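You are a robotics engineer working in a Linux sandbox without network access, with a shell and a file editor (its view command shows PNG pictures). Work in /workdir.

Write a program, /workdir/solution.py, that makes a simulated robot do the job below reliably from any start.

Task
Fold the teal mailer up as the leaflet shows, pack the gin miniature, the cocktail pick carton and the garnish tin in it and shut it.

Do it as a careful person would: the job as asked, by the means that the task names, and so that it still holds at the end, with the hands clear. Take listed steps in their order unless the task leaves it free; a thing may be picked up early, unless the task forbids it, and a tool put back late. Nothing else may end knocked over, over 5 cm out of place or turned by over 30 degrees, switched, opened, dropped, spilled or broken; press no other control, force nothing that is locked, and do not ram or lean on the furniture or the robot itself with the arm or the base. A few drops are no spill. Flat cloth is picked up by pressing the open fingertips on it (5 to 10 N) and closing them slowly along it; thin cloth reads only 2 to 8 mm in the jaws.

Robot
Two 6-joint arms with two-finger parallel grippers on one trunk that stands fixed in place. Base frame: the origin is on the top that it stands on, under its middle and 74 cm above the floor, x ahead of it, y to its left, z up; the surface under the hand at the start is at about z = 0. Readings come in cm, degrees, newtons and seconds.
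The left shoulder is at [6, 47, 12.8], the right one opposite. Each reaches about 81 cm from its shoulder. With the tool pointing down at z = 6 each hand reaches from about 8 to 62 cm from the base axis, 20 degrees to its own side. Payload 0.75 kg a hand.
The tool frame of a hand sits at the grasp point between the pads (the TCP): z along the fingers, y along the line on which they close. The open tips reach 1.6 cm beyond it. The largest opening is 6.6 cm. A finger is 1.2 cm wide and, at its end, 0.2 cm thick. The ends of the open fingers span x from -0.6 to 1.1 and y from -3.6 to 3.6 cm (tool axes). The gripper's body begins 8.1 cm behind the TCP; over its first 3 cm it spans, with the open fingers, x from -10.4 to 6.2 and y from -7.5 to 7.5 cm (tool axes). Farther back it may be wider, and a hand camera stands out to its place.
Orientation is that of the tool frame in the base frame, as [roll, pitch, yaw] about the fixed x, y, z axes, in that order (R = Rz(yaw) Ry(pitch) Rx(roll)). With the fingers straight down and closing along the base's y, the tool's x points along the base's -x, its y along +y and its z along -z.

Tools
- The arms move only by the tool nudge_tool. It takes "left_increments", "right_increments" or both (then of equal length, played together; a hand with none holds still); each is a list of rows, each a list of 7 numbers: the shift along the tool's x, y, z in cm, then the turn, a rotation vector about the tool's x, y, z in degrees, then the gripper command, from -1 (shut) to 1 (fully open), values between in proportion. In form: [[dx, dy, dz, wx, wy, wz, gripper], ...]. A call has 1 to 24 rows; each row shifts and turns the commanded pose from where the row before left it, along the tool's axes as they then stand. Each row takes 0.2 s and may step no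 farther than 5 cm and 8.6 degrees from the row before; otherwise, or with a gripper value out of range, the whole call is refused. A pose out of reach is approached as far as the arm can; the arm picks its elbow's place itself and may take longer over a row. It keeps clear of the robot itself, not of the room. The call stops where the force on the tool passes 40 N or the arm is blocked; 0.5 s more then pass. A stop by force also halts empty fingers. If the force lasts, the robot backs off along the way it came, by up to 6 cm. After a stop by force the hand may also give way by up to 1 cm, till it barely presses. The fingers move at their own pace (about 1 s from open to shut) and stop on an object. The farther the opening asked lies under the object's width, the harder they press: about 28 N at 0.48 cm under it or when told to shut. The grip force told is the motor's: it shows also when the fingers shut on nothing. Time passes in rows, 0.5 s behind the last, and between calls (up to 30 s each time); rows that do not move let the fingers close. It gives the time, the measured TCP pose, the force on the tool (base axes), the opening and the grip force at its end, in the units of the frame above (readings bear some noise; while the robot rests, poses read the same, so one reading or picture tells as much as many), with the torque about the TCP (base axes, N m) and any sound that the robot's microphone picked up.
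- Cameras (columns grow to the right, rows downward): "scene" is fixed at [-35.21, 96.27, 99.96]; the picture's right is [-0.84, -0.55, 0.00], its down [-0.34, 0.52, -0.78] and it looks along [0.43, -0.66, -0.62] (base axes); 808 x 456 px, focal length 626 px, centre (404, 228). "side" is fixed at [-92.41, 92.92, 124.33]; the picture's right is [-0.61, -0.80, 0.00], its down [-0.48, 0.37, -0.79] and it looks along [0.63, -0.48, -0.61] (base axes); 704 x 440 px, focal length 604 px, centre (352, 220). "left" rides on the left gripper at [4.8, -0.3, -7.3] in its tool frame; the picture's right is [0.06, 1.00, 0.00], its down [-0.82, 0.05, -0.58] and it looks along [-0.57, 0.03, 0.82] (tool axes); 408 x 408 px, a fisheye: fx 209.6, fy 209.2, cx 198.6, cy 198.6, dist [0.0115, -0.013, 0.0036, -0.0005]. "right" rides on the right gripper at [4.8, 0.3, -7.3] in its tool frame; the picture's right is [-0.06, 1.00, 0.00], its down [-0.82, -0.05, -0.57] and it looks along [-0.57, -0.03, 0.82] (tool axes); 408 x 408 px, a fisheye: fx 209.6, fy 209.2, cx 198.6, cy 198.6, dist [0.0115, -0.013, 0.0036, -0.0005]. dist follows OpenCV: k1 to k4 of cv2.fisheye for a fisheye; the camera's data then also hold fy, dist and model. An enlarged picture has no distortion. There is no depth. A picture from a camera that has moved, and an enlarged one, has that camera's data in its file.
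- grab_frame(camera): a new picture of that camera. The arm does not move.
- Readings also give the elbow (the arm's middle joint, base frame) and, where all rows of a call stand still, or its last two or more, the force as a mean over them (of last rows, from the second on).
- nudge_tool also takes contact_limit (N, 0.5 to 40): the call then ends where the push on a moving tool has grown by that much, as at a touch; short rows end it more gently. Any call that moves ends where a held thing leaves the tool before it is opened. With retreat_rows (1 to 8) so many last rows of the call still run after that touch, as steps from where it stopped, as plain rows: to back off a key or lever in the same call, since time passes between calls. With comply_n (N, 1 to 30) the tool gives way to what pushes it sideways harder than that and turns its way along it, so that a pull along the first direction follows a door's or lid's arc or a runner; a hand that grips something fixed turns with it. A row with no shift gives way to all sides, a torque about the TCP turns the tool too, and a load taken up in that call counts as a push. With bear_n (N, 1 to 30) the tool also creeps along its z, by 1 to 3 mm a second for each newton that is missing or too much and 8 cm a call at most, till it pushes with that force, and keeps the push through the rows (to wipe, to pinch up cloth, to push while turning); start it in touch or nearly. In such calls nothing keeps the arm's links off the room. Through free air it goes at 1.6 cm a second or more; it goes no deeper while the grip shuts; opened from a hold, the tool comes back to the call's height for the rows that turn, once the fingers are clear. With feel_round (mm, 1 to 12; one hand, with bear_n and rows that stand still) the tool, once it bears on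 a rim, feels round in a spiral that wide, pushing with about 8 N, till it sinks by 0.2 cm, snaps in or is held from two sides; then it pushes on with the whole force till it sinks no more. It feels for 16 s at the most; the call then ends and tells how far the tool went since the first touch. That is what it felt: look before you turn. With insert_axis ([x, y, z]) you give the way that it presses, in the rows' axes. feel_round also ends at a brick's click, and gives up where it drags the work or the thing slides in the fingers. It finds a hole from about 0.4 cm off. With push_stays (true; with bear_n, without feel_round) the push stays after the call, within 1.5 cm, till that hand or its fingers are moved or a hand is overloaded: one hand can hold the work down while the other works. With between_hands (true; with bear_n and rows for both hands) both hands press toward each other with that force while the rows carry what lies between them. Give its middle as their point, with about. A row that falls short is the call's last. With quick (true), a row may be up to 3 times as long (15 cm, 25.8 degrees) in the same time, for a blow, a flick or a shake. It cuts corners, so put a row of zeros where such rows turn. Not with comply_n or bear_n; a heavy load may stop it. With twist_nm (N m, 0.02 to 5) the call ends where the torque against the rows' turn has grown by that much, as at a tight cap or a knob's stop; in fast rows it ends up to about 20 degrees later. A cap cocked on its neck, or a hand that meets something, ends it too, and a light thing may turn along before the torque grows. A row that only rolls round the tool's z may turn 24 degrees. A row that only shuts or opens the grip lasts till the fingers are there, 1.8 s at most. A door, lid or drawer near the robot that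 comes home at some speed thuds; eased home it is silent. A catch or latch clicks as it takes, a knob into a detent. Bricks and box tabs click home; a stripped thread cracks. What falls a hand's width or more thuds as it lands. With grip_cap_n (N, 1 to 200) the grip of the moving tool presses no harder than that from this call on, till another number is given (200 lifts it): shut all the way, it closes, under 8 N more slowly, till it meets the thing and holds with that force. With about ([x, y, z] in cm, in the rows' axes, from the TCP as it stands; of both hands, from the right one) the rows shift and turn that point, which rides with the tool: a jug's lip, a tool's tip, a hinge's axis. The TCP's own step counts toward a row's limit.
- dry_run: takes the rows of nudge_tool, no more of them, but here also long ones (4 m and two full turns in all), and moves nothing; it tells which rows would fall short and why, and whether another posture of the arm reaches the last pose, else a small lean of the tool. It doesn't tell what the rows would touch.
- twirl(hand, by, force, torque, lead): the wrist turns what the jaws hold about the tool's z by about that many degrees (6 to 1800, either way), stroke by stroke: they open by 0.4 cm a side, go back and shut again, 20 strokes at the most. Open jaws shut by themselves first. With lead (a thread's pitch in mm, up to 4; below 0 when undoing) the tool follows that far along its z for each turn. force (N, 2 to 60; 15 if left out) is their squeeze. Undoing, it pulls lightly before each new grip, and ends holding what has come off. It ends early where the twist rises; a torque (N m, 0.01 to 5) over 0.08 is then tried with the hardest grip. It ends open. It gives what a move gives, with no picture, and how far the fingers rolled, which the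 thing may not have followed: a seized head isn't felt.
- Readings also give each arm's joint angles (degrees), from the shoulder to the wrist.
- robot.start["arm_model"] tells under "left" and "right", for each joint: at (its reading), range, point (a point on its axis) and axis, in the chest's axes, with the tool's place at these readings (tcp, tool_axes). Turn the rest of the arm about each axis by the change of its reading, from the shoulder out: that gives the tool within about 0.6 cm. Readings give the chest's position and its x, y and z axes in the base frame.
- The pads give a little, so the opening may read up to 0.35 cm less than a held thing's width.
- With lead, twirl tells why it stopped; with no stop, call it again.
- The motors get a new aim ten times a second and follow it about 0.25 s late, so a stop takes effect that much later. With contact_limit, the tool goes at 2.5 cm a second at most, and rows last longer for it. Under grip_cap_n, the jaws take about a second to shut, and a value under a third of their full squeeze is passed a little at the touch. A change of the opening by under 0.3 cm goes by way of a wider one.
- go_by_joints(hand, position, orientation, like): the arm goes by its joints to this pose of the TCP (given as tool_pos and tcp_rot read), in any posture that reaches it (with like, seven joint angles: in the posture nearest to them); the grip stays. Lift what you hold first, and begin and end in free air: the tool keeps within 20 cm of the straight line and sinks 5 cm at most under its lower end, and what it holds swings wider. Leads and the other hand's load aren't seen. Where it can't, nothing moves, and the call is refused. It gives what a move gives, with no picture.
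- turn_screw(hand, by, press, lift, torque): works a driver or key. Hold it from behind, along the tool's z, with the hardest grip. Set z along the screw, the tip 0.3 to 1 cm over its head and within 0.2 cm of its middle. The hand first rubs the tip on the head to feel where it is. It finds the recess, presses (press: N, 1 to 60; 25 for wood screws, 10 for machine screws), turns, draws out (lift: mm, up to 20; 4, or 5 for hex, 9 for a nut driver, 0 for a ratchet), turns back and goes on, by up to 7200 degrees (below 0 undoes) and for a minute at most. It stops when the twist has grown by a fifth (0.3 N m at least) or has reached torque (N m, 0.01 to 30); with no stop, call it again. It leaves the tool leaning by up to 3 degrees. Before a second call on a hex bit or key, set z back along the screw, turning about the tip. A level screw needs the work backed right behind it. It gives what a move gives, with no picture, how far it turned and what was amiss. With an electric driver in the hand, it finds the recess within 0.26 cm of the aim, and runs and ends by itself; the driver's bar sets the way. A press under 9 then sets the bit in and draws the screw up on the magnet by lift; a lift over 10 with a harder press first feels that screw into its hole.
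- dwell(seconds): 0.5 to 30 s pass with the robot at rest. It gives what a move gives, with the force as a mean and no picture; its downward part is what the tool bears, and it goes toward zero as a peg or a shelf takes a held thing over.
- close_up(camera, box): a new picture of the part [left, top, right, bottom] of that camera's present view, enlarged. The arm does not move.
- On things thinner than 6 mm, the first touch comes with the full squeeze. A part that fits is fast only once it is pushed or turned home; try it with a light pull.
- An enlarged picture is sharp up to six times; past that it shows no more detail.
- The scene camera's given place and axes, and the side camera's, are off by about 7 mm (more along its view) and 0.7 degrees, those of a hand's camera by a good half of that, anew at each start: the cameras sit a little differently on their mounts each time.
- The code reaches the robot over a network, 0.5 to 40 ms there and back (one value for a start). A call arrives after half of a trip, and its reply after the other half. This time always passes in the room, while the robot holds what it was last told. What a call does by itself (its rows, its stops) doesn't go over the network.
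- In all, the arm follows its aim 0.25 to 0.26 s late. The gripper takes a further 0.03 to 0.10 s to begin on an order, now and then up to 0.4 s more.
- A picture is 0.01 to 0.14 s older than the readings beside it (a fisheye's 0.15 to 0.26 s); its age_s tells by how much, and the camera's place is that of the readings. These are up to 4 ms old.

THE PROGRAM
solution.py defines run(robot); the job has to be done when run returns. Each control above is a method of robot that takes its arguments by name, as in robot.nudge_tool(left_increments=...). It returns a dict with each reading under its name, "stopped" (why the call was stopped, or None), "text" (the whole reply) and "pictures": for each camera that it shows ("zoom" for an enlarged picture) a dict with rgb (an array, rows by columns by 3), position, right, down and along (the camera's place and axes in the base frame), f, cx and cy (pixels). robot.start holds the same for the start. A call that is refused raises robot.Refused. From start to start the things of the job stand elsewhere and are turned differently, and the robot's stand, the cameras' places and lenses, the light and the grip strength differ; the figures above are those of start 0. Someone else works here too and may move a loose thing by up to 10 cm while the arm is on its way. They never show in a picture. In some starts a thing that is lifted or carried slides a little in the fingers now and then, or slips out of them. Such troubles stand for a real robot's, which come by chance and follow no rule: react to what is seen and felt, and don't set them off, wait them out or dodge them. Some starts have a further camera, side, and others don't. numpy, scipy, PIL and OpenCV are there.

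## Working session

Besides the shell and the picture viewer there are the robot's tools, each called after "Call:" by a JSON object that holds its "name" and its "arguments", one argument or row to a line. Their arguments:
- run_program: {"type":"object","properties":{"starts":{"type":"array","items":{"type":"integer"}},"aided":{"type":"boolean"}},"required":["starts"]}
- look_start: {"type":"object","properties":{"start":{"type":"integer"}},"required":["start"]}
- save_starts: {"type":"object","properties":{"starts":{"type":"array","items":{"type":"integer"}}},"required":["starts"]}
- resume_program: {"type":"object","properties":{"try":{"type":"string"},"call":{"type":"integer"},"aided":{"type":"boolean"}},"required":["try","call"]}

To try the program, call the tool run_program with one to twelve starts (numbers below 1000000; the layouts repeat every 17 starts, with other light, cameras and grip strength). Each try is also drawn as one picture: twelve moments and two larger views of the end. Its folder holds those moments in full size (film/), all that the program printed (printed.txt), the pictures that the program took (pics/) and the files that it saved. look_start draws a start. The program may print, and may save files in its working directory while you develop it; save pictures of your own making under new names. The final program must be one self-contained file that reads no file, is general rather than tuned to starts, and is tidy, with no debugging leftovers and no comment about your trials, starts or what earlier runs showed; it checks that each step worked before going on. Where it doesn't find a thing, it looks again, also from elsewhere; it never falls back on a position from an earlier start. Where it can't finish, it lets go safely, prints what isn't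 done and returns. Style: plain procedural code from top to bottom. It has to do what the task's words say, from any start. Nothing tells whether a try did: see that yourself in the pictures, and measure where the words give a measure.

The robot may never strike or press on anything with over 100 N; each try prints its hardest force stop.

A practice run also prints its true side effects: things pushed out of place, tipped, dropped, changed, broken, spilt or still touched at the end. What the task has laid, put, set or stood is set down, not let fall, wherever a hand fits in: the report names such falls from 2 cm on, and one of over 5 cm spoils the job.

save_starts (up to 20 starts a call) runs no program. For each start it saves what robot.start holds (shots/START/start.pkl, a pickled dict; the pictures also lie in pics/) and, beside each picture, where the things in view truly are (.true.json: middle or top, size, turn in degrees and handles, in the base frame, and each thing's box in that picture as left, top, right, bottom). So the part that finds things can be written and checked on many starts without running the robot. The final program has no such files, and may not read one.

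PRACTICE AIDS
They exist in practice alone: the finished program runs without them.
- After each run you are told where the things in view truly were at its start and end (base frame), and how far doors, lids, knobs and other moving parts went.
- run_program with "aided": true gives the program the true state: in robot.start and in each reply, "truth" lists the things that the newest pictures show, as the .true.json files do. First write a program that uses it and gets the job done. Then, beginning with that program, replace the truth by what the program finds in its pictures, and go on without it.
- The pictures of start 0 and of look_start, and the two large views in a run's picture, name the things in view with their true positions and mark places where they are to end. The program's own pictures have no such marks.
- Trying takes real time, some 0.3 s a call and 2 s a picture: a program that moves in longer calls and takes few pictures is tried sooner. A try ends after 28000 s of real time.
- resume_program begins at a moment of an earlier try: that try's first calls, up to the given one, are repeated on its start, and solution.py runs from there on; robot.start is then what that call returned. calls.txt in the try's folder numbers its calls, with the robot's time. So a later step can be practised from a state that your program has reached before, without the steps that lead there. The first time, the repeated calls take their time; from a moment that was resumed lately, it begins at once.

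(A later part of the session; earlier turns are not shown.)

```bash
cd /workdir; cat src/a_base.py src/c_move.py
```

```text
import re
import warnings

import cv2
import numpy as np
from scipy import ndimage as ndi
from scipy.optimize import least_squares
from scipy.spatial.distance import cdist
from scipy.spatial.transform import Rotation

warnings.filterwarnings("ignore", message="Gimbal lock")

HANDS = ("left", "right")
SIDE = {"left": 1, "right": -1}
X, Y, Z = np.eye(3)


class GiveUp(Exception):
    """The job cannot be carried on."""


class S:
    """What the program knows at the moment."""


def A(*a):
    return np.array(a, float)


def unit(v):
    v = np.asarray(v, float)
    return v / np.linalg.norm(v)


def sin(a):
    return np.sin(np.radians(a))


def cos(a):
    return np.cos(np.radians(a))


def wrap(a):
    return (a + 180) % 360 - 180


def rv(v):
    """Rotation matrix of a rotation vector in degrees."""
    a = np.sqrt(v[0] ** 2 + v[1] ** 2 + v[2] ** 2)
    if a < 1e-12:
        return np.eye(3)
    K = np.array([[0, -v[2], v[1]], [v[2], 0, -v[0]], [-v[1], v[0], 0]]) / a
    return np.eye(3) + sin(a) * K + (1 - cos(a)) * K @ K


def vec(R):
    return Rotation.from_matrix(R).as_rotvec(degrees=True)


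def Rz(a):
    return rv(Z * a)


def tool(z, y):
    """Tool orientation with the fingers along z, closing as nearly as can be along y."""
    z = unit(z)
    y = unit(np.asarray(y, float) - z * (z @ np.asarray(y, float)))
    return np.stack([np.cross(y, z), y, z], 1)


DOWN = tool(-Z, Y)

# ---------------------------------------------------------------- the arms

UPPER_ARM = A(5.955, 0, 30)
FOREARM = 30.0
WRIST_TO_TCP = 20.0
JOINT_RANGE = np.array([[-175, 175], [-104, 70], [2, 178], [-175, 175], [-105, 126], [-175, 175]], float)
TIP = A(0.35, 0, 1.6)


def shoulder(h):
    return A(6, 47 * SIDE[h], 12.8)


def chain(h, q):
    """Points on the joints' axes, the axes, and the TCP pose."""
    s = shoulder(h)
    R1 = rv(Z * q[0])
    e = s + R1 @ rv(Y * q[1]) @ UPPER_ARM
    R3 = R1 @ rv(Y * (q[1] + q[2] - 90))
    w = e + R3[:, 0] * FOREARM
    R4 = R3 @ rv(X * q[3])
    R6 = R4 @ rv(Y * q[4]) @ rv(X * q[5])
    R = np.stack([-R6[:, 2], R6[:, 1], R6[:, 0]], 1)
    axes = np.array([Z, R1[:, 1], R1[:, 1], R3[:, 0], R4[:, 1], R6[:, 0]])
    return np.array([s, s, e, e, w, w]), axes, w + R6[:, 0] * WRIST_TO_TCP, R


def fk(h, q):
    return chain(h, q)[2:]


def ik(h, p, R, like=None, flip=0):
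    """Joint angles for a TCP pose, nearest to like; None where it is out of reach."""
    w = np.asarray(p) - WRIST_TO_TCP * R[:, 2] - shoulder(h)
    d, upper = np.linalg.norm(w), np.linalg.norm(UPPER_ARM)
    if d > upper + FOREARM - 0.01 or d < 5:
        return None
    rise = np.degrees(np.arcsin(w[2] / d))
    a = np.degrees(np.arccos((upper ** 2 + d * d - FOREARM ** 2) / (2 * upper * d)))
    b = np.degrees(np.arccos((FOREARM ** 2 + d * d - upper ** 2) / (2 * FOREARM * d)))
    q0 = np.degrees(np.arctan2(w[1], w[0]))
    q1 = 90 - rise - a - np.degrees(np.arctan2(UPPER_ARM[0], UPPER_ARM[2]))
    q2 = b - rise + 90 - q1
    W = (Rz(q0) @ rv(Y * (q1 + q2 - 90))).T @ np.stack([R[:, 2], R[:, 1], -R[:, 0]], 1)
    q3, q4, q5 = np.degrees([np.arctan2(W[1, 0], -W[2, 0]), np.arccos(np.clip(W[0, 0], -1, 1)),
                             np.arctan2(W[0, 1], W[0, 2])])
    both = [A(q0, q1, q2, q3, q4, q5), A(q0, q1, q2, wrap(q3 + 180), -q4, wrap(q5 + 180))]
    if like is None:
        return both[flip]
    return min(both, key=lambda q: np.abs(q - like)[3:].sum())


def margin(q):
    return -99 if q is None else min((q - JOINT_RANGE[:, 0]).min(), (JOINT_RANGE[:, 1] - q).min())


def weight_torque(h, q):
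    """About the torque that the arm's weight puts on each joint, N m."""
    P, axes, p, R = chain(h, q)
    links = [(0.79, 1, P[1] + (P[2] - P[1]) * 0.68), (0.32, 2, P[2] + (P[4] - P[2]) * 0.35),
             (0.41, 3, P[2] + (P[4] - P[2]) * 0.84), (0.115, 4, P[4] + R[:, 2] * 4.7),
             (0.68, 5, P[4] + R @ A(-2.2, 0, 10.5))]
    return np.array([sum(np.cross(c - P[j], -Z * 0.0981 * m) @ axes[j] for m, k, c in links if k >= j)
                     for j in range(6)])


def read_pose(h):
    return A(*S.r[h + "_tool_pos"]), Rotation.from_euler("xyz", S.r[h + "_tcp_rot"], degrees=True).as_matrix()


def read_joints(h):
    q, m = S.r[h + "_joint angles"], -SIDE[h]
    q = A(m * q[0], q[1], q[3], m * q[4], q[5], m * q[6])
    fine = ik(h, *read_pose(h), q)
    return fine if fine is not None and np.abs(fine - q).max() < 1 else q


def pose(h):
    """Where the TCP truly is."""
    return fk(h, read_joints(h) + S.offset[h])


# ---------------------------------------------------------------- moving
# A waypoint is (place of the TCP, orientation, opening in cm, force that the tool is to exert).

JOINT_STIFFNESS = A(200, 230, 260, 110, 300, 100)
OPEN = 6.6
NO_FORCE = np.zeros(3)


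def call(name, **arguments):
    reply = getattr(S.robot, name)(**arguments)
    S.r = {**S.r, **reply}
    S.clicks += sum(line.count("click") for line in reply["text"].split("\n") if line.startswith("heard"))
    return reply


def begin(robot):
    S.robot, S.r, S.fixed, S.angle, S.place, S.tray = robot, dict(robot.start), {}, {}, {}, False
    S.holder, S.leaflet, S.peels = None, np.zeros((0, 3)), 0
    S.clicks, S.fixed_cameras = 0, [camera for camera in robot.start["pictures"] if camera not in HANDS]
    S.offset = {h: np.zeros(6) for h in HANDS}
    S.sent = {h: read_pose(h) for h in HANDS}
    S.aim = {h: (*read_pose(h), OPEN, NO_FORCE) for h in HANDS}
    S.given_mount = {}
    for h in HANDS:
        (p, R), at = read_pose(h), camera_pose(robot.start["pictures"][h])
        S.given_mount[h] = (R.T @ (at[0] - p), R.T @ at[1])
    S.mount = dict(S.given_mount)


def joint_lag(h, q):
    """How far each joint stays behind its command for its friction, degrees."""
    return A(0.15, 0.42, 0.45, 0.16, 0.23, 0.18) + A(0, 0.105, 0, 0, 0.1, 0) * np.abs(weight_torque(h, q))


def joint_give(h, q, force):
    """How far the command must lead each joint for the fingertips to exert a force, degrees."""
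    P, axes, p, R = chain(h, q)
    return np.degrees(np.cross(axes, (p + R @ TIP - P) / 100) @ force / JOINT_STIFFNESS)


def line(a, b, step=3.0, turn=7.0, rows=1):
    """Waypoints from a to b."""
    w, d = vec(a[1].T @ b[1]), b[0] - a[0]
    n = int(max(rows, np.ceil(np.linalg.norm(d) / step - 1e-6), np.ceil(np.linalg.norm(w) / turn - 1e-6)))
    return [(a[0] + d * t, a[1] @ rv(w * t), *(u + (v - u) * t for u, v in zip(a[2:], b[2:])))
            for t in np.arange(1, n + 1) / n]


def route(start, stops, step=3.0, turn=7.0, rows=1):
    """Waypoints from start through the stops."""
    return [w for a, b in zip([start] + stops, stops) for w in line(a, b, step, turn, rows)]


def commands(h, waypoints):
    """The poses to send so that the true tool follows the waypoints despite offsets and friction."""
    q = read_joints(h)
    sent = ik(h, *S.sent[h], q)
    lead = np.zeros(6) if sent is None else sent - q - joint_give(h, q, S.aim[h][3])
    out = []
    for p, R, gap, force in waypoints:
        want = ik(h, p, R, q + S.offset[h])
        if want is None:
            raise GiveUp("a pose is out of the %s arm's reach" % h)
        want = want - S.offset[h]
        lag = joint_lag(h, want)
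        moves = np.abs(want - q) > 0.06
        lead = np.where(moves, np.sign(want - q) * lag, np.clip(lead, -0.7 * lag, 0.7 * lag))
        q = np.where(moves, want, q)
        out.append((*fk(h, q + lead + joint_give(h, q, force)), gap))
    return out


def play(paths, holding=False, **options):
    """Run waypoints for one hand or both together. Returns why it was stopped (a touch, a lost hold), or None."""
    n = max(len(p) for p in paths.values())
    paths = {h: p + [p[-1]] * (n - len(p)) for h, p in paths.items()}
    while n:
        wanted = {h: commands(h, p[:24]) for h, p in paths.items()}
        rows, last, done = {h: [] for h in paths}, {h: (*S.sent[h], S.aim[h][2]) for h in paths}, 0
        origin = []
        for i in range(min(n, 24)):
            k = max(len(line(last[h], wanted[h][i], 4.9, 8.5)) for h in paths)
            if done and len(rows[next(iter(rows))]) + k > 24:
                break
            for h in paths:
                for b in line(last[h], wanted[h][i], 4.9, 8.5, k):
                    a = last[h]
                    rows[h].append([*map(float, a[1].T @ (b[0] - a[0])), *map(float, vec(a[1].T @ b[1])),
                                    float(np.clip(2 * b[2] / OPEN - 1, -1, 1))])
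                    last[h] = b
            done, origin = done + 1, origin + [i] * k
        reply = call("nudge_tool", **{h + "_increments": rows[h] for h in paths}, **options)
        for h in paths:
            S.sent[h], S.aim[h] = last[h][:2], paths[h][done - 1]
        stopped = reply["stopped"]
        if stopped:
            lost = "left the tool" in stopped
            for h in paths if lost else HANDS:
                S.sent[h], S.aim[h] = read_pose(h), (*pose(h), S.aim[h][2], NO_FORCE)
            if not lost and "as was asked" not in stopped:
                raise GiveUp("a hand met something in its way")
            if not lost or holding:
                return stopped
            done = max(1, origin[int(re.search(r"row (\d+)", stopped).group(1)) - 1])
        for h in paths:
            if not S.aim[h][3].any():
                (p, R), aim = pose(h), S.aim[h]
                S.sent[h] = (S.sent[h][0] + 0.55 * np.clip(p - aim[0], -0.6, 0.6),
                             rv(0.4 * np.clip(vec(R @ aim[1].T), -1, 1)) @ S.sent[h][1])
        paths, n = {h: p[done:] for h, p in paths.items()}, n - done
    return None


def go(h, *stops, step=3.0, turn=7.0, rows=1, **options):
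    return play({h: route(S.aim[h], list(stops), step, turn, rows)}, **options)


def shifted(w, d, gap=None):
    """The waypoint w moved by d (base frame), exerting no force."""
    return w[0] + d, w[1], w[2] if gap is None else gap, NO_FORCE


def grip(h, gap, squeeze=200):
    play({h: [(*S.aim[h][:2], gap, S.aim[h][3])] * 2}, grip_cap_n=squeeze)


def settle(*hands, within=0.12, tries=2):
    """Take out what is left of the difference between the hands and their aims."""
    for _ in range(tries):
        off = [h for h in hands if np.linalg.norm(pose(h)[0] - S.aim[h][0]) > within]
        if off:
            play({h: [S.aim[h]] for h in off})


# Balls (x, y, z, radius) in the tool frame that cover the gripper's body and one finger.
BODY = np.array([[0, 5.7, -9.3, 2.3], [0, -5.7, -9.3, 2.3], [0, 2.4, -9.8, 2.7], [0, -2.4, -9.8, 2.7], [4.9, 0, -7.5, 1.5],
                 [-8.3, 0, -10.6, 2.9], [-4.5, 0, -12, 2], [0, 0, -14, 3], [0, 0, -19, 3.6]])
FINGER = np.array([[0.35, 0.25, 1.0, 0.65], [0.3, 0.7, -0.5, 1.1], [0.15, 1.2, -2.7, 1.6], [0, 1.5, -5.8, 2.0]])
POST_RADIUS = 3.0
BASE_RADIUS = 9.0


def other(h):
    return HANDS[1 - HANDS.index(h)]


def balls(h, q, gap):
    """Middles and radii of balls that cover an arm; the first eight are the fingers'."""
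    P, _, p, R = chain(h, q)
    finger = FINGER + [0, gap / 2, 0, 0]
    hand = np.r_[finger, finger * [1, -1, 1, 1], BODY]
    forearm = P[4] + np.arange(0.2, 1.1, 0.2)[:, None] * (P[2] - P[4])
    return np.r_[p + hand[:, :3] @ R.T, forearm], np.r_[hand[:, 3], [3.5] * 5]


def card_points(angles=None):
    """Points all over the mailer's raised panels, and on the other things that stand up from the table."""
    F = frames(S.angle if angles is None else angles, S.box)
    P = np.concatenate([SURFACES[name] @ F[name][0].T + F[name][1] for name in PANELS])
    things = [thing_points(name, place) for name, place in S.place.items()]
    return np.concatenate([P[P[:, 2] > 0.5], [[0, 0, -99]], S.leaflet, *things])


def room(h, q, gap, card, fingers=False):
    """The least distance from an arm to its base, the post, the other arm, the table and the card."""
    P, r = balls(h, q, gap)
    Q, s = balls(other(h), read_joints(other(h)) + S.offset[other(h)], S.aim[other(h)][2])
    k = 0 if fingers else 8
    base = np.hypot(np.linalg.norm((P - shoulder(h))[:, :2], axis=1), np.maximum(0, P[:, 2] - 6)) - r - BASE_RADIUS
    return min(base[8:].min(), (np.linalg.norm(P[:, :2], axis=1) - r).min() - POST_RADIUS - 1,
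               (cdist(P, Q) - r[:, None] - s).min() - 1, (P[k:, 2] - r[k:]).min(), (cdist(P[k:], card).min(1) - r[k:]).min())


def ease(h, waypoints, flip=0, card=None):
    """How far a path keeps from the arm's limits and the stretched wrist (degrees) and from obstacles (mm)."""
    worst, before, card = 99, None, card_points() if card is None else card
    for p, R, gap, _ in waypoints:
        q = ik(h, p, R, flip=flip)
        if q is None or before is not None and np.abs(q - before).max() > 120:
            return -99
        worst, before = min(worst, margin(q), 1.5 * (abs(q[4]) - 6), q[2] - 16, 10 * room(h, q, gap, card)), q
    return worst


def choose(h, make, options, flips=(0,), enough=15, card=None):
    """The first of the options, and the wrist's side, whose path make(option) is easy enough, else the easiest."""
    best = (-99, None, None)
    for flip in flips:
        for option in options:
            score = ease(h, make(option), flip, card)
            if score >= enough:
                return option, flip
            if score > best[0]:
                best = (score, option, flip)
    if best[0] < 0:
        raise GiveUp("the %s arm finds no posture for the next move" % h)
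    return best[1:]


def joint_line(h, a, b, parts=1):
    """Joint angles from a to b, in steps that rows can take, or in parts of such steps."""
    fine = [fk(h, a + (b - a) * s) for s in np.linspace(0, 1, 11)]
    n = max(max(np.linalg.norm(u[0] - v[0]) / 3.6, np.linalg.norm(vec(u[1].T @ v[1])) / 7) for u, v in zip(fine, fine[1:]))
    n = int(np.ceil(parts * max(1, 10 * n, np.abs(b - a).max() / 9)))
    return [a + (b - a) * i / n for i in range(1, n + 1)]


def swing_route(h, w):
    """Waypoints to w along a straight line in joint angles, the wrist staying bent the way it is."""
    start = read_joints(h) + S.offset[h]
    return [(*fk(h, q), w[2], NO_FORCE) for q in joint_line(h, start, ik(h, *w[:2], flip=int(start[4] < 0)))]


def jump(h, q, gap):
    """Go to the angles q by the joints, which lets the wrist bend over to the other side."""
    aim, q, m = (*fk(h, q), gap, NO_FORCE), q - S.offset[h], -SIDE[h]
    p, R = fk(h, q)
    call("go_by_joints", hand=h, position=p.tolist(),
         orientation=Rotation.from_matrix(R).as_euler("xyz", degrees=True).tolist(),
         like=A(m * q[0], q[1], 0, q[2], m * q[3], q[4], m * q[5]).tolist())
    sag = A(0, 0.2, 0.08, 0, 0, 0) * np.abs(weight_torque(h, q))
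    S.sent[h], S.aim[h] = fk(h, q + sag), aim


def travel(h, w, flip=0):
    """Go to w through free air, by way of higher places if the straight way is not clear."""
    now, card, gap = int(read_joints(h)[4] < 0), card_points(), S.aim[h][2]
    a, b = ik(h, *S.aim[h][:2], flip=now), ik(h, *w[:2], flip=flip)
    if a is None or b is None:
        raise GiveUp("a pose is out of the %s arm's reach" % h)
    tight = [(fk(h, q)[0], min(most, 1.3 - room(h, q, g, card, True))) for q, g, most in ((a, gap, 9), (b, w[2], 0.7))]

    def clearance(q0, q1, gap):
        """The least room on the way; where an end of the journey is tight, so may be its last centimetres."""
        return min(room(h, q, gap, card, True) + max(0, *(lack - 0.2 * np.linalg.norm(fk(h, q)[0] - p) for p, lack in tight))
                   for q in joint_line(h, q0, q1, 2))

    def ways_out(end, q):
        """For places near an end: how far off, how clear the way there is, and the angles."""
        ways = []
        for back, out, up in ((0, 0, 0), (4, 0, 0), (0, 0, 4), (8, 0, 2), (0, 0, 8), (0, 4, 8), (0, 8, 4), (6, 4, 8), (0, 8, 14),
                              (0, 14, 10), (0, 14, 20), (0, 22, 20)):
            via = ik(h, end[0] - back * end[1][:, 2] + A(0.2 * out, SIDE[h] * out, up), end[1], flip=int(q[4] < 0))
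            if not back + out + up or margin(via) > 2 and abs(via[4]) > 7 and np.abs(via - q).max() < 100:
                ways.append((back + out + up, clearance(q, via, end[2]), via))
        return ways

    starts, ends, best = ways_out(S.aim[h], a), ways_out(w, b), (-99, None, None)
    for u, v in sorted(((u, v) for u in starts for v in ends), key=lambda pair: pair[0][0] + pair[1][0]):
        if min(u[1], v[1]) > best[0]:
            clear = min(u[1], v[1], clearance(u[2], v[2], w[2]) - 3 * (now != flip))
            best = max(best, (clear, u[2], v[2]), key=lambda way: way[0])
        if best[0] >= 1.2:
            break
    if best[0] < 0.2:
        raise GiveUp("the %s arm finds no clear way" % h)
    legs = [[(*fk(h, q), g, NO_FORCE) for q in joint_line(h, *leg)]
            for leg, g in (((a, best[1]), gap), (best[1:], w[2]), ((best[2], b), w[2]))]
    if now == flip:
        return play({h: legs[0] + legs[1] + legs[2]})
    play({h: legs[0] + [shifted(legs[0][-1], 0, w[2])]})
    jump(h, best[2], w[2])
    return play({h: legs[2]})


def at_box(u, v, z):
    return A(*S.box[:2], 0) + Rz(S.box[2]) @ A(u, v, z)


def in_box(p):
    return Rz(S.box[2]).T @ (p - A(*S.box[:2], 0))


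def toward(s, azimuth=0):
    """The level box-frame direction from side s to the middle, turned toward the lid by azimuth."""
    return A(-s * cos(azimuth), sin(azimuth), 0)


def lean(d, e, sx=1):
    """Box-frame orientation: fingers toward the level direction d, e degrees below the level,
    finger sx below the other."""
    z, x = d * cos(e) - Z * sin(e), -sx * np.cross(Z, d)
    return np.stack([x, np.cross(z, x), z], 1)


def astride(d, e):
    """Box-frame orientation: fingers toward the level direction d, e degrees below the level, side by side."""
    return tool(d * cos(e) - Z * sin(e), np.cross(Z, d))


def tip_at(p, R, gap=0.0, finger=0, force=NO_FORCE):
    """The waypoint that has a fingertip (finger -1 or 1, or 0 for the middle) at p; all in the box frame."""
    M = Rz(S.box[2])
    return at_box(*p) - M @ R @ (TIP + Y * finger * gap / 2), M @ R, gap, M @ np.asarray(force, float)
```

```bash
cd /workdir; cat src/h_run.py src/d_survey.py src/dbg.py; cat dev/full.py
```

```text
# ---------------------------------------------------------------- the job

def survey():
    """Find the blank, calibrate on it (anew if it was moved meanwhile), and find what else is on the table."""
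    for _ in range(3):
        find_blank()
        park(*HANDS)
        before, views = snap("scene"), calibrate_arms()
        if views and blank_has_stayed(before, snap("scene")):
            break
    else:
        raise GiveUp("the hands' cameras do not see the flat mailer well enough")
    S.edge = table_edge(views)
    print('edge', S.edge, S.box, list(S.fixed)) #D
    views = find_things([GIN, CARTON, TIN])
    if S.edge > 46:
        S.leaflet = find_leaflet(views)


def best_place(x, margins, yaws=(90,)):
    """The mailer's place, near x straight ahead, at which all margins() (cm) are enough or else greatest; and their least."""
    now, ideal, best = S.box, A(x, 0, 90), (-99, None, None)
    places = [A(x, y, yaw) for x in range(16, 33) for y in range(-18, 19, 2) for yaw in yaws]
    for S.box in sorted(places, key=lambda p: np.linalg.norm(p - ideal)):
        cost, least = 0.02 * np.linalg.norm(S.box - ideal), 2
        for margin_here in margins():
            least = min(least, margin_here)
            if least - cost <= best[0]:
                break
        else:
            best = (least - cost, S.box, least)
    S.box = now
    return best[1:]


def plan_places(h):
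    """The mailer's places for the hand h to lift the front wall, to lift the back wall, and for the rest of the work;
    and how much leeway they leave. Where the table ends within reach, the front wall's edge is slid out over it."""
    s, g, obstacles = SIDE[h], other(h), np.r_[S.leaflet, [[0, 0, -99]]]
    if S.edge <= 46:
        return [A(S.edge - 8.5, s * max(3, 1.4 * (S.edge - 35)), 90), A(32, 0, 90), A(min(26, S.edge - 6.5), 0, 90)], 2

    def reach(h, waypoints, flip=0):
        return max(ease(h, [w], flip, obstacles) for w in waypoints) / 10

    def card(names, front=0):
        F = frames({"front": front, **both("front ear", -0.45 * front)}, S.box)
        return np.concatenate([EDGES[name][0] @ F[name][0].T + F[name][1] for name in names])

    def peeling():
        yield leaflet_distance(card(PANELS)) - 3
        yield reach(h, [under_front(h, (62, sx), 6, 6.4) for sx in (1, -1)]) - 0.5
        yield reach(g, [pressing(1.5 * s, 4, a, 54, -s) for a in (-30, 0)])
        yield reach(g, [pressing(-6 * s, 2.5, a, 54, -s) for a in (0, 15)])

    def lifting():
        yield S.box[0] - 22
        yield np.linalg.norm(card(LID_PARTS), axis=1).min() - 4.8
        yield leaflet_distance(card(PANELS, 96))
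        yield reach(g, [wall_grip(g, 0, 11, 19.67, -3.5)])
        yield from (reach(h, [wing_grip(h, 0, 0, 15, 11, OPEN, out)], 1) + 0.5 for out in (0, 6))

    def working():
        yield min(S.box[0] - 23.5, 6 - abs(S.box[1]))
        yield leaflet_distance(card(PANELS, 96)) - 0.5

    places, leeways = zip(best_place(26, peeling), best_place(32, lifting, range(80, 101, 5)), best_place(26, working))
    print('plan', h, places, np.round(leeways, 1)) #D
    return places, min(leeways)


def keeps_clear(places):
    """A measure of how far (cm) an outline is out of the way of the blank, as it slides to these places, and of the folding."""
    outline = np.concatenate([P[::3] for P, _ in EDGES.values()] + list(SURFACES.values()))
    stops = [S.box, *turning_places(), *places[:2]]
    way = np.concatenate([np.linspace(a, A(*b[:2], a[2] + wrap(b[2] - a[2])), 8) for a, b in zip(stops, stops[1:])])
    card = np.concatenate([outline @ Rz(yaw).T + A(x, y, 0) for x, y, yaw in way])[:, :2]
    return lambda P: min(cdist(P[:, :2], card).min() - 1.2, (np.abs(P[:, 1]) - np.interp(P[:, 0], (13, 16), (18, 24.5))).min())


def clear_the_way():
    """Choose the places for the work and the hand that is to lift the walls, and move what would be in the way."""
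    def in_the_way(h):
        clear = keeps_clear(plans[h][0])
        return [name for name, place in S.place.items() if clear(thing_points(name, place)) < 0]

    plans = {h: plan_places(h) for h in HANDS}
    a = min(HANDS, key=lambda h: 20 * len(in_the_way(h)) + abs(plans[h][0][0][1] - S.box[1]) - 100 * plans[h][1])
    S.peeling, S.lifting, S.work = plans[a][0]
    print('lifter', a, S.peeling, S.lifting, S.work, in_the_way(a)) #D
    for name in sorted(in_the_way(a), key=lambda name: -abs(S.place[name][1])):
        set_aside(name, keeps_clear(plans[a][0]))
        park(*HANDS)
    return a


def persist(what, step, h, shapes, clicks=0, tries=4):
    """Repeat a step until the mailer has the first of the shapes; the others are what a failed try may leave."""
    for _ in range(tries):
        print('STEP', what, h, S.n) #D
        try:
            step(h)
        except GiveUp:
            why() #D
            back_off()
        if check_shape(h, shapes) and S.clicks >= clicks:
            return
        back_off()
    raise GiveUp(what + " could not be folded")


def fold_tray(a):
    b = other(a)
    persist("the front wall", lift_front_edge, a, [{"front": 22}, {"front": 0}], tries=16)
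    persist("the front wall", push_front_over, a,
            [{"front": 96, **both("front ear", -43)}] + [{"front": k, **both("front ear", 0)} for k in (65, 45, 22, 0)])
    persist("the back wall", fold_back, a, [{"back": 95, "lid": -48, **both("back ear", -47)}]
            + [{"back": k, "lid": lid, **both("back ear", 0)} for k in (0, 25, 45, 65) for lid in (0, -25)[:1 + (k > 0)]])
    for h in (a, b):
        for name, step in (("back ear", fold_back_ear), ("front ear", fold_front_ear)):
            persist("a " + name, step, h, [{(name, SIDE[h]): k} for k in (96, 55, 25, -10, -45)])
    for h in (b, a):
        s, S.clicks = SIDE[h], 0
        raised, flat = side_wall(s, 48, 30, 5), side_wall(s, 0, 0, 0)
        rolled = [side_wall(s, 90, 90, 90), raised, side_wall(s, 46, 50, 62)]
        persist("an outer side wall", raise_side, h, [raised, flat])
        persist("an inner side wall", roll_inner_wall, h, rolled)
        if S.clicks < 2:
            persist("a side wall's tabs", click_tabs, h, rolled, clicks=2)
    release_wall()
    S.tray = True
    S.angle.update({**both("front ear", 90), **both("back ear", 90), **both("wing", -2), "tuck": -2})
    park(a, b)


def pack_all():
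    s = SIDE[hand_for(S.place[GIN])]
    pack(GIN, 2.8 * s, FLOOR)
    pack(CARTON, -3.0 * s, FLOOR)
    pack(TIN, -2.8 * s, FLOOR + HEIGHT[CARTON])
    show('PACKED') #D


def shut_lid(a, b):
    inspect(b, learn=LID_PARTS[:1])
    persist("the lid's wings", fold_wings, a, [{"lid": lid, ("wing", 1): right, ("wing", -1): left}
                                               for lid in (-22, -54) for right in (93, -2) for left in (93, -2)])
    persist("the tuck flap", bend_tuck, a, [{"lid": 2, "tuck": 72}]
            + [{"lid": lid, "tuck": tuck} for lid in (2, -22) for tuck in (35, -2)])
    persist("the lid", close_lid, b, [{"lid": 95, "tuck": 85}] + [{"lid": lid, "tuck": 72} for lid in (75, 55, 40, 25, 10)])
    park(a, b)
    show('END') #D


def run(robot):
    begin(robot)
    left_to_do = ["folding the tray", "packing the three things", "shutting the lid"]
    try:
        survey()
        fold_tray(clear_the_way())
        left_to_do.pop(0)
        pack_all()
        left_to_do.pop(0)
        shut_lid("left", "right")
        print("The mailer is folded, packed and shut.")
    except (GiveUp, robot.Refused) as trouble:
        let_everything_go()
        print("Stopped: %s. Not done: %s." % (trouble, ", ".join(left_to_do)))


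# ---------------------------------------------------------------- finding the blank

GRID = 0.5
LOOKOUTS = ((65, 24, 30), (110, 38, 30), (20, 22, 22), (40, 30, 48))


def from_above(c, image, centre, half, z=0.0):
    """An image of the camera c laid out on the level z: rows along x, columns along y; zero where it is not seen."""
    x, y = (centre[i] + np.arange(-half, half + 0.01, GRID) for i in (0, 1))
    P = np.stack(np.broadcast_arrays(x[:, None], y[None, :], z), -1)
    ahead = unit_rows(P - c["at"][0]) @ c["at"][1][:, 2] > 0.35
    return sample(image, project(c, c["at"], P)) * ahead


def blank_pattern(yaw):
    """The flat blank from above: 1 on the card, -1 on a band round it."""
    n = int(31 / GRID)
    card = np.zeros((2 * n + 1, 2 * n + 1), np.uint8)
    for *_, outline in PANELS.values():
        corners = (np.asarray(outline, float) @ Rz(yaw)[:2, :2].T / GRID + n)[:, ::-1]
        cv2.fillPoly(card, [np.round(8 * corners).astype(np.int32)], 1, shift=3)
    return np.float32((2.0 * card - cv2.dilate(card, np.ones((11, 11), np.uint8))) / card.sum())


def match_blank(c, centre, within, yaws):
    """How well, and where, the flat blank's shape fits the picture best."""
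    teal = teal_score(c)
    top = from_above(c, np.float32(teal > 14) - np.float32(teal < -12), centre, within + 31).astype(np.float32)
    best = (-9, None)
    for yaw in yaws:
        _, score, _, (j, i) = cv2.minMaxLoc(cv2.matchTemplate(top, blank_pattern(yaw), cv2.TM_CCORR))
        if score > best[0]:
            best = (score, A(centre[0] - within + i * GRID, centre[1] - within + j * GRID, wrap(yaw)))
    return best


def lookout(h, azimuth=65, x=24, y=30):
    """A high place beside the work, the camera turned to the middle by azimuth."""
    return A(x, y * SIDE[h], 31), Rz(-azimuth * SIDE[h]) @ DOWN, OPEN, NO_FORCE


def park(*hands):
    for h in hands:
        if np.linalg.norm(S.aim[h][0] - lookout(h)[0]) > 0.5:
            travel(h, lookout(h))


def find_blank():
    S.box = A(99, 0, 0)
    for where in LOOKOUTS:
        play({h: swing_route(h, lookout(h, *where)) for h in HANDS})
        views = [snap(camera) for camera in ("left", "right", "scene")]
        score, S.box = max((match_blank(c, (20, 0), 45, range(0, 360, 5)) for c in views), key=lambda m: m[0])
        if score > 0.7:
            return
    raise GiveUp("the flat mailer was not found")


def study_blank(c):
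    """Find the blank's edges in a picture from a camera whose pose is only roughly known."""
    score, box = match_blank(c, S.box, 8, S.box[2] + np.arange(-14, 15, 2))
    if score < 0.3:
        return False
    turn = Rz(S.box[2] - box[2])
    c["at"] = A(*S.box[:2], 0) + turn @ (c["at"][0] - A(*box[:2], 0)), turn @ c["at"][1]
    aligned = align_camera(c, S.box, 12)
    if aligned:
        c["at"], c["found"] = aligned
    return bool(aligned)


def calibrate_arms():
    """Let each hand look at the blank from several sides, and learn from that where hands and cameras truly are.
    Returns the pictures, or none if too few show the blank well."""
    views, S.fixed = [], {}
    for h in HANDS:
        p = at_box(0, 2, 13)
        d = unit((p - shoulder(h)) * [1, 1, 0])
        across = np.cross(Z, d)
        for back, tilt, azimuth, roll in ((6, 0, 0, 0), (8, 35, 90, 70), (2, 35, 0, 30), (8, 35, 270, -70), (12, 25, 180, -20)):
            R = rv((across * cos(azimuth) + d * sin(azimuth)) * -tilt) @ tool(-Z, Rz(roll) @ across)
            places = [(p - d * (back + more), R, OPEN, NO_FORCE) for more in range(0, 40, 2)]
            travel(h, choose(h, lambda w: [w], places, enough=12)[0])
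            play({h: [S.aim[h]]})
            c = snap(h)
            if study_blank(c):
                views.append(c)
        travel(h, lookout(h))
    if min(sum(c["hand"] == h for c in views) for h in HANDS) < 3:
        return []
    calibrate(views)
    for c in views:
        c["at"] = hand_camera(c["hand"], c["q"])
    for camera in S.fixed_cameras:
        c = snap(camera)
        if study_blank(c):
            S.fixed[camera] = c["at"]
            views.append(c)
    return views


def blank_has_stayed(before, after):
    """Whether the blank lies at the same place in two pictures of a fixed camera."""
    a, b = (match_blank({**c, "at": after["at"]}, S.box, 12, S.box[2] + np.arange(-40, 41, 2))[1] for c in (before, after))
    print('stayed', a, b) #D
    return np.linalg.norm((a - b)[:2]) < 1.2 and abs(wrap(a[2] - b[2])) < 5


def viewpoint(h, e, distance):
    """A place from which the hand's camera, turned to the hand's own side, sees the whole mailer past the fingers."""
    d = Rz(-S.box[2]) @ Y * -SIDE[h]
    R = tool(d * cos(e) - Z * sin(e), np.cross(d, Z))
    return tip_at(A(0, 3, 3) - distance * R[:, 2], R, OPEN)


def inspect(h, **options):
    """Look at the mailer from its side; once more from a new place if it is not where it was expected."""
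    for _ in range(2):
        expected = S.box
        travel(h, choose(h, lambda w: [w], [viewpoint(h, e, d) for d in (17, 21, 14) for e in (62, 72, 52)])[0])
        c = look(h, **options)
        if np.linalg.norm((S.box - expected)[:2]) < 6:
            break
    return c


def check_shape(h, shapes):
    """Look which of the shapes the mailer has now, and note it. True if it is the first."""
    S.angle.update(shapes[0])
    shape = shape_seen([inspect(h)] + [snap(camera) for camera in S.fixed], shapes)
    S.angle.update(shape)
    show(f'check {"ok" if shape is shapes[0] else shape}') #D
    return shape is shapes[0]


def table_edge(views):
    """The x at which the table ends ahead of the robot; far away if no edge is seen."""
    votes, table = 0, 0
    for c in views:
        kind, value = colours(c), c["rgb"].max(2)
        dark = ~kind["wood"] & ~kind["teal"] & (value < 0.62 * np.median(value[kind["wood"]])) if kind["wood"].any() else 0 * value
        wood, dark = (from_above(c, np.float32(image), (45, 0), 35) for image in (kind["wood"], dark))
        votes = np.maximum(votes, wood[:-8] * wood[2:-6] * wood[3:-5] * dark[4:-4] * dark[5:-3] * dark[8:]).astype(np.float32)
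        table = table + wood
    votes = ndi.maximum_filter1d(votes, 3, axis=0).sum(1) + votes.sum(1)
    seen = table.sum(1)
    votes *= [seen[i + 8:i + 20].mean() < 0.4 * seen[max(0, i - 12):i + 1].mean() for i in range(len(votes))]
    print('  edge votes', votes.max() * GRID / 2) #D
    return 10 + GRID * (votes.argmax() + 3.5) if votes.max() * GRID > 16 else 80


def on_leaflet(across, up):
    """Points on a grid over the leaflet's leaning board, from the middle of its foot: x away from the robot."""
    return np.array([(19.3 * k, 21 * t, 26.5 * k) for t in across for k in up])


def find_leaflet(views):
    """Points all over the leaflet if it stands on the table ahead, else none."""
    board = on_leaflet(np.linspace(-0.96, 0.96, 9), np.linspace(0.02, 0.97, 6))
    around = np.r_[on_leaflet((-1.05, 1.05), np.linspace(0.1, 1, 6)), on_leaflet(np.linspace(-1, 1, 7), (1.05,)),
                   on_leaflet(np.linspace(-1, 1, 12), (0,)) - X]
    images = []
    for c in views:
        kind, value = colours(c), c["rgb"].max(2)
        white = kind["white"] & (value > 0.75 * np.median(value[kind["wood"]] if kind["wood"].any() else value))
        images.append(np.float32(white) - np.float32(kind["wood"]))

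    def fit(places, yaw, blur):
        W = places[:, None] + np.r_[board, around] @ Rz(yaw).T
        seen = sum(sample(cv2.blur(image, (blur, blur)), project(c, c["at"], W)) for c, image in zip(views, images))
        scores = (seen[:, :len(board)].mean(1) - 0.5 * seen[:, len(board):].mean(1)) / len(views)
        return scores.max(), A(*places[scores.argmax(), :2], yaw)

    place = A(45, 0, 0)
    for reach, step, blur in (((18, 45, 48), 3, 11), ((4, 4, 8), 1, 5), ((1.5, 1.5, 3), 0.5, 3)):
        x, y, yaws = (place[i] + np.arange(-reach[i], reach[i] + 0.1, step * (1, 1, 2)[i]) for i in range(3))
        places = np.stack(np.meshgrid(x, y, 0), -1).reshape(-1, 3)
        score, place = max((fit(places, yaw, blur) for yaw in yaws), key=lambda trial: trial[0])
    print('leaflet', round(score, 2), place) #D
    P = on_leaflet(np.linspace(-1, 1, 29), np.linspace(0, 1, 17)) @ Rz(place[2]).T + A(*place[:2], 0)
    return P if score > 0.3 else P[:0]


def leaflet_distance(P):
    return cdist(P, S.leaflet).min(initial=99)


# ---------------- dev helpers
import pickle, time, builtins
def print(*a):
    if globals().get('MOCK'): builtins.print(*a)
    else: builtins.print(*a,file=(f:=open('log.txt','a'))); f.close()
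np.set_printoptions(precision=2, suppress=True, linewidth=200)
SHORT={'front wall':'F','back wall':'B','lid':'L','tuck flap':'T'}
for _a in('left','right'):
    for _b,_c in(('front ear','fe'),('back ear','be'),('outer wall','o'),('wall top','t'),('inner wall','i'),('lid wing','w')): SHORT[_a+' '+_b]=_a[0]+_c
_call=call
STATES={}; SEEN=set()
def state(): return pickle.dumps({k:v for k,v in vars(S).items() if not k.startswith('__') and k not in('robot','r','views')})
LOG=[]
def call(name,**k):
    if getattr(S,'n',0): LOG.append((S.n,{h:(ik(h,*S.sent[h],read_joints(h)),read_joints(h),A(*S.r[h+'_ft_force'],*S.r[h+'_moment'])) for h in HANDS}))
    STATES[getattr(S,'n',0)]=state()
    r=_call(name,**k); S.n=getattr(S,'n',0)+1
    if r.get('stopped'): print('  STOP',S.n,r['stopped'][11:85])
    x=[l for l in r.get('text','').split('\n') if l.strip() and not l.startswith(('clock','left_','right_','stops so far','chest ','left joints','right joints')) and l!=r.get('stopped')]
    if x and name not in('grab_frame','close_up') and not (len(x)==1 and x[0] in SEEN): print('  ',S.n,' / '.join(x)[:420])
    SEEN.update(l for l in x if 'heard' not in l)
    return r
def truth(): return {t['name'].replace('teal mailer ',''):t for t in S.r.get('truth',[]) or []}
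def tbox():
    t=truth()['teal mailer']; return A(*t['centre'][:2],t['yaw'])
def angles(all=False):
    T=truth()
    s=' '.join(f'{SHORT[n]}={T[n]["now"]:.0f}' for n in SHORT if n in T and (all or abs(T[n]['now'])>0.6) and (not getattr(S,'tray',0) or SHORT[n] in('B','L','T','lw','rw')))
    m=T.get('teal mailer')
    return s+(f' M{m["centre"]}y{m["yaw"]:.0f}t{m["tilt"]}' if m else '')
def show(tag,hs=()):
    s=f'{tag} #{S.n} t={S.r["clock"]:.0f}'
    for h in hs:
        p,R=pose(h); s+=f' |{h[0]} {in_box(p+R@TIP)} e{Rz(S.box[2]).T@(p-S.aim[h][0])} F{np.round(Rz(S.box[2]).T@S.r[h+"_ft_force"]).astype(int)} g{S.r[h+"_finger_gap"]:.1f}'
    print(s,angles())
def zoom(cam,P,half):
    c=S.lens[cam]; x,y=project(c,camera_pose(c),P); s=c['f']*half/np.linalg.norm(P-c['position'])
    hh,w=c['shape'][:2]
    return call('close_up',camera=cam,box=[max(0,int(x-s)),max(0,int(y-s)),min(w,int(x+s)),min(hh,int(y+s))])
def dump():
    STATES[S.n]=state(); pickle.dump(STATES,open('states.pkl','wb')); pickle.dump(LOG,open('log.pkl','wb'))
def dev_begin(robot):
    begin(robot); S.n=0
    S.lens={k:{**{a:b for a,b in c.items() if a!='rgb'},'shape':c['rgb'].shape} for k,c in robot.start['pictures'].items()}
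def dev_resume(robot,blob):
    import base64,zlib
    for k,v in pickle.loads(zlib.decompress(base64.b64decode(blob))).items(): setattr(S,k,v)
    S.robot=robot; S.r=dict(robot.start); S.clicks=0
    if not hasattr(S,'leaflet'): S.leaflet=np.zeros((0,3)); S.peels=0
def run(robot):
    try:
        if BLOB: dev_resume(robot,BLOB)
        else: dev_begin(robot)
        main()
    except Exception:
        import traceback,sys; print(traceback.format_exc()[-700:]); builtins.print(repr(sys.exc_info()[1])[:100],[f.name for f in traceback.extract_tb(sys.exc_info()[2])][2:])
    dump()
def tipshow(tag,h,finger=0):
    p,R=pose(h); M=Rz(S.box[2]).T; a=S.aim[h]
    print(tag,f'#{S.n}',in_box(p+R@(TIP+Y*finger*S.r[h+"_finger_gap"]/2)),'e',M@(p-a[0]),'F',np.round(M@S.r[h+"_ft_force"]).astype(int),angles().split(' M')[0])

def expect(**k):
    if globals().get('MOCK'): return
    T={SHORT[n]:t['now'] for n,t in truth().items() if n in SHORT}
    for n,(a,b) in k.items():
        if n in T and not a<=T[n]<=b: raise GiveUp(f'expect {n}={T[n]}')
_choose=choose
def parts(h,q,gap,card):
    P,r=balls(h,q,gap); Q,s=balls(other(h),read_joints(other(h))+S.offset[other(h)],S.aim[other(h)][2])
    D=cdist(P,Q)-r[:,None]-s; C=cdist(P[8:],card).min(1)-r[8:]
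    return f'post {(np.linalg.norm(P[:,:2],axis=1)-r).min()-POST_RADIUS-1:.1f} arm {D.min()-1:.1f}{tuple(map(int,np.unravel_index(D.argmin(),D.shape)))} table {(P[8:,2]-r[8:]).min():.1f} card {C.min():.1f}({C.argmin()+8})'
def choose(h,make,options,flips=(0,),enough=15,card=None):
    try: return _choose(h,make,options,flips,enough,card)
    except GiveUp:
        cp=card_points() if card is None else card
        for o in options[:4]:
            for f in flips:
                ws=make(o); i=int(np.argmin([ease(h,[w],f,cp) for w in ws])); q=ik(h,*ws[i][:2],flip=f)
                print('why',o,f,i,None if q is None else (q.round().tolist(),parts(h,q,ws[i][2],cp)))
        raise

DATA=[]
def keep(c,tag):
    DATA.append((tag,{k:v for k,v in c.items() if k not in('teal','found')},truth(),{h:pose(h) for h in HANDS},S.box.copy(),dict(S.angle))); pickle.dump(DATA,open('data.pkl','wb'))

_snap=snap
def snap(camera):
    import inspect as I
    c=_snap(camera)
    if not globals().get('MOCK'):
        DATA.append((f'{S.n} {camera} '+'<'.join(f.function for f in I.stack(0)[1:6] if f.function not in('<listcomp>','<genexpr>','locate','look','main','run')),dict(c),truth(),{h:pose(h) for h in HANDS},getattr(S,'box',np.zeros(3)).copy(),dict(S.angle)))
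    return c
_dump=dump
def dump(): _dump(); pickle.dump(DATA,open('data.pkl','wb'))

def side(tag,s,h=None):
    T=truth(); k='right' if s>0 else 'left'
    a=[T.get(k+' '+n,{}).get('now') for n in('outer wall','wall top','inner wall','front ear','back ear')]
    x=''
    if h: p,R=pose(h); x=f'{in_box(p+R@TIP)} F{np.round(Rz(S.box[2]).T@S.r[h+"_ft_force"]).astype(int)} g{S.r[h+"_finger_gap"]}'
    print(tag,f'#{S.n}',a,T.get('front wall',{}).get('now'),T.get('back wall',{}).get('now'),x,S.clicks)
def why():
    import traceback,sys; print('  FAILED',S.n,sys.exc_info()[1],[f'{f.name}:{f.lineno}' for f in traceback.extract_tb(sys.exc_info()[2])][1:5],angles())

_travel=travel
def travel(h,w,flip=0):
    try: return _travel(h,w,flip)
    except GiveUp as e:
        if 'clear way' in str(e):
            now=int(read_joints(h)[4]<0); cp=card_points()
            a,b=ik(h,*S.aim[h][:2],flip=now),ik(h,*w[:2],flip=flip)
            for q in joint_line(h,a,b)[::3]+[b]: print('  way',q.round(),round(room(h,q,w[2],cp,True),1),round(np.linalg.norm(chain(h,q)[0][4]-shoulder(h)),1),parts(h,q,w[2],cp))
        raise
def main():
    survey()
    fold_tray(clear_the_way())
    pack_all()
    shut_lid('left','right')
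```

```bash
cd /workdir; cat dev/t2.py; cat dev/sum.sh; ls runs | tail -15; for d in runs/071*; do echo $d; grep -n "STOP" $d/log.txt | head; done
```

```text
import sys; sys.path.insert(0,'/workdir/dev')
from L import *
import pickle; from builtins import print
run=sys.argv[1]
St=pickle.load(open(f'/workdir/runs/{run}/states.pkl','rb')); LG=dict(pickle.load(open(f'/workdir/runs/{run}/log.pkl','rb')))
for n in map(int,sys.argv[2:]):
    for k,v in pickle.loads(St[n]).items(): setattr(S,k,v)
    for h in HANDS:
        s,q,F=LG[n][h]; p,R=fk(h,q+S.offset[h])
        print(n,h,'tip',(p+R@TIP).round(1),'z',R[:,2].round(2),'q',q.round(),'F',F[:3].round(), 'box',S.box.round())
#!/bin/bash
# sum.sh run-prefix : failures and failed checks
for d in /workdir/runs/$1*; do echo "== $(basename $d): $(grep -c STEP $d/log.txt) steps; $(tail -1 $d/log.txt | cut -c1-100)"; grep -E "FAILED|check \{|search|missed|blocked|meet" $d/log.txt | sed -E 's/\{[^}]*\}/{..}/' | cut -c1-${W:-170} | head -${N:-10}; done
069_start18
070_start0
070_start1
070_start17
070_start18
071_start1003
071_start1004
071_start1005
071_start1010
071_start1014
071_start1015
071_start1017
071_start1018
071_start1020
071_start1021
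runs/071_start1003
15:  STOP 65 row 3 (right hand): the force on the tool passed its limit at 40 N (the re
21:  STOP 91 row 3 (left hand): the force on the tool passed its limit at 40 N (the rea
runs/071_start1004
18:  STOP 75 row 3 (left hand): the force on the tool changed by as much as was asked; 
40:  STOP 213 row 3 (right hand): the force on the tool passed its limit at 40 N (the re
runs/071_start1005
runs/071_start1010
112:  STOP 529 row 2 (left hand): the held thing left the tool; the commanded pose is now
runs/071_start1014
runs/071_start1015
runs/071_start1017
14:  STOP 71 row 3 (right hand): the force on the tool passed its limit at 40 N (the re
20:  STOP 97 row 3 (right hand): the force on the tool passed its limit at 40 N (the re
91:  STOP 433 row 12 (left hand): the force on the tool changed by as much as was asked;
runs/071_start1018
runs/071_start1020
27:  STOP 152 row 2 (left hand): the force on the tool passed its limit at 40 N (the rea
runs/071_start1021
18:  STOP 76 row 3 (left hand): the force on the tool changed by as much as was asked; 
```

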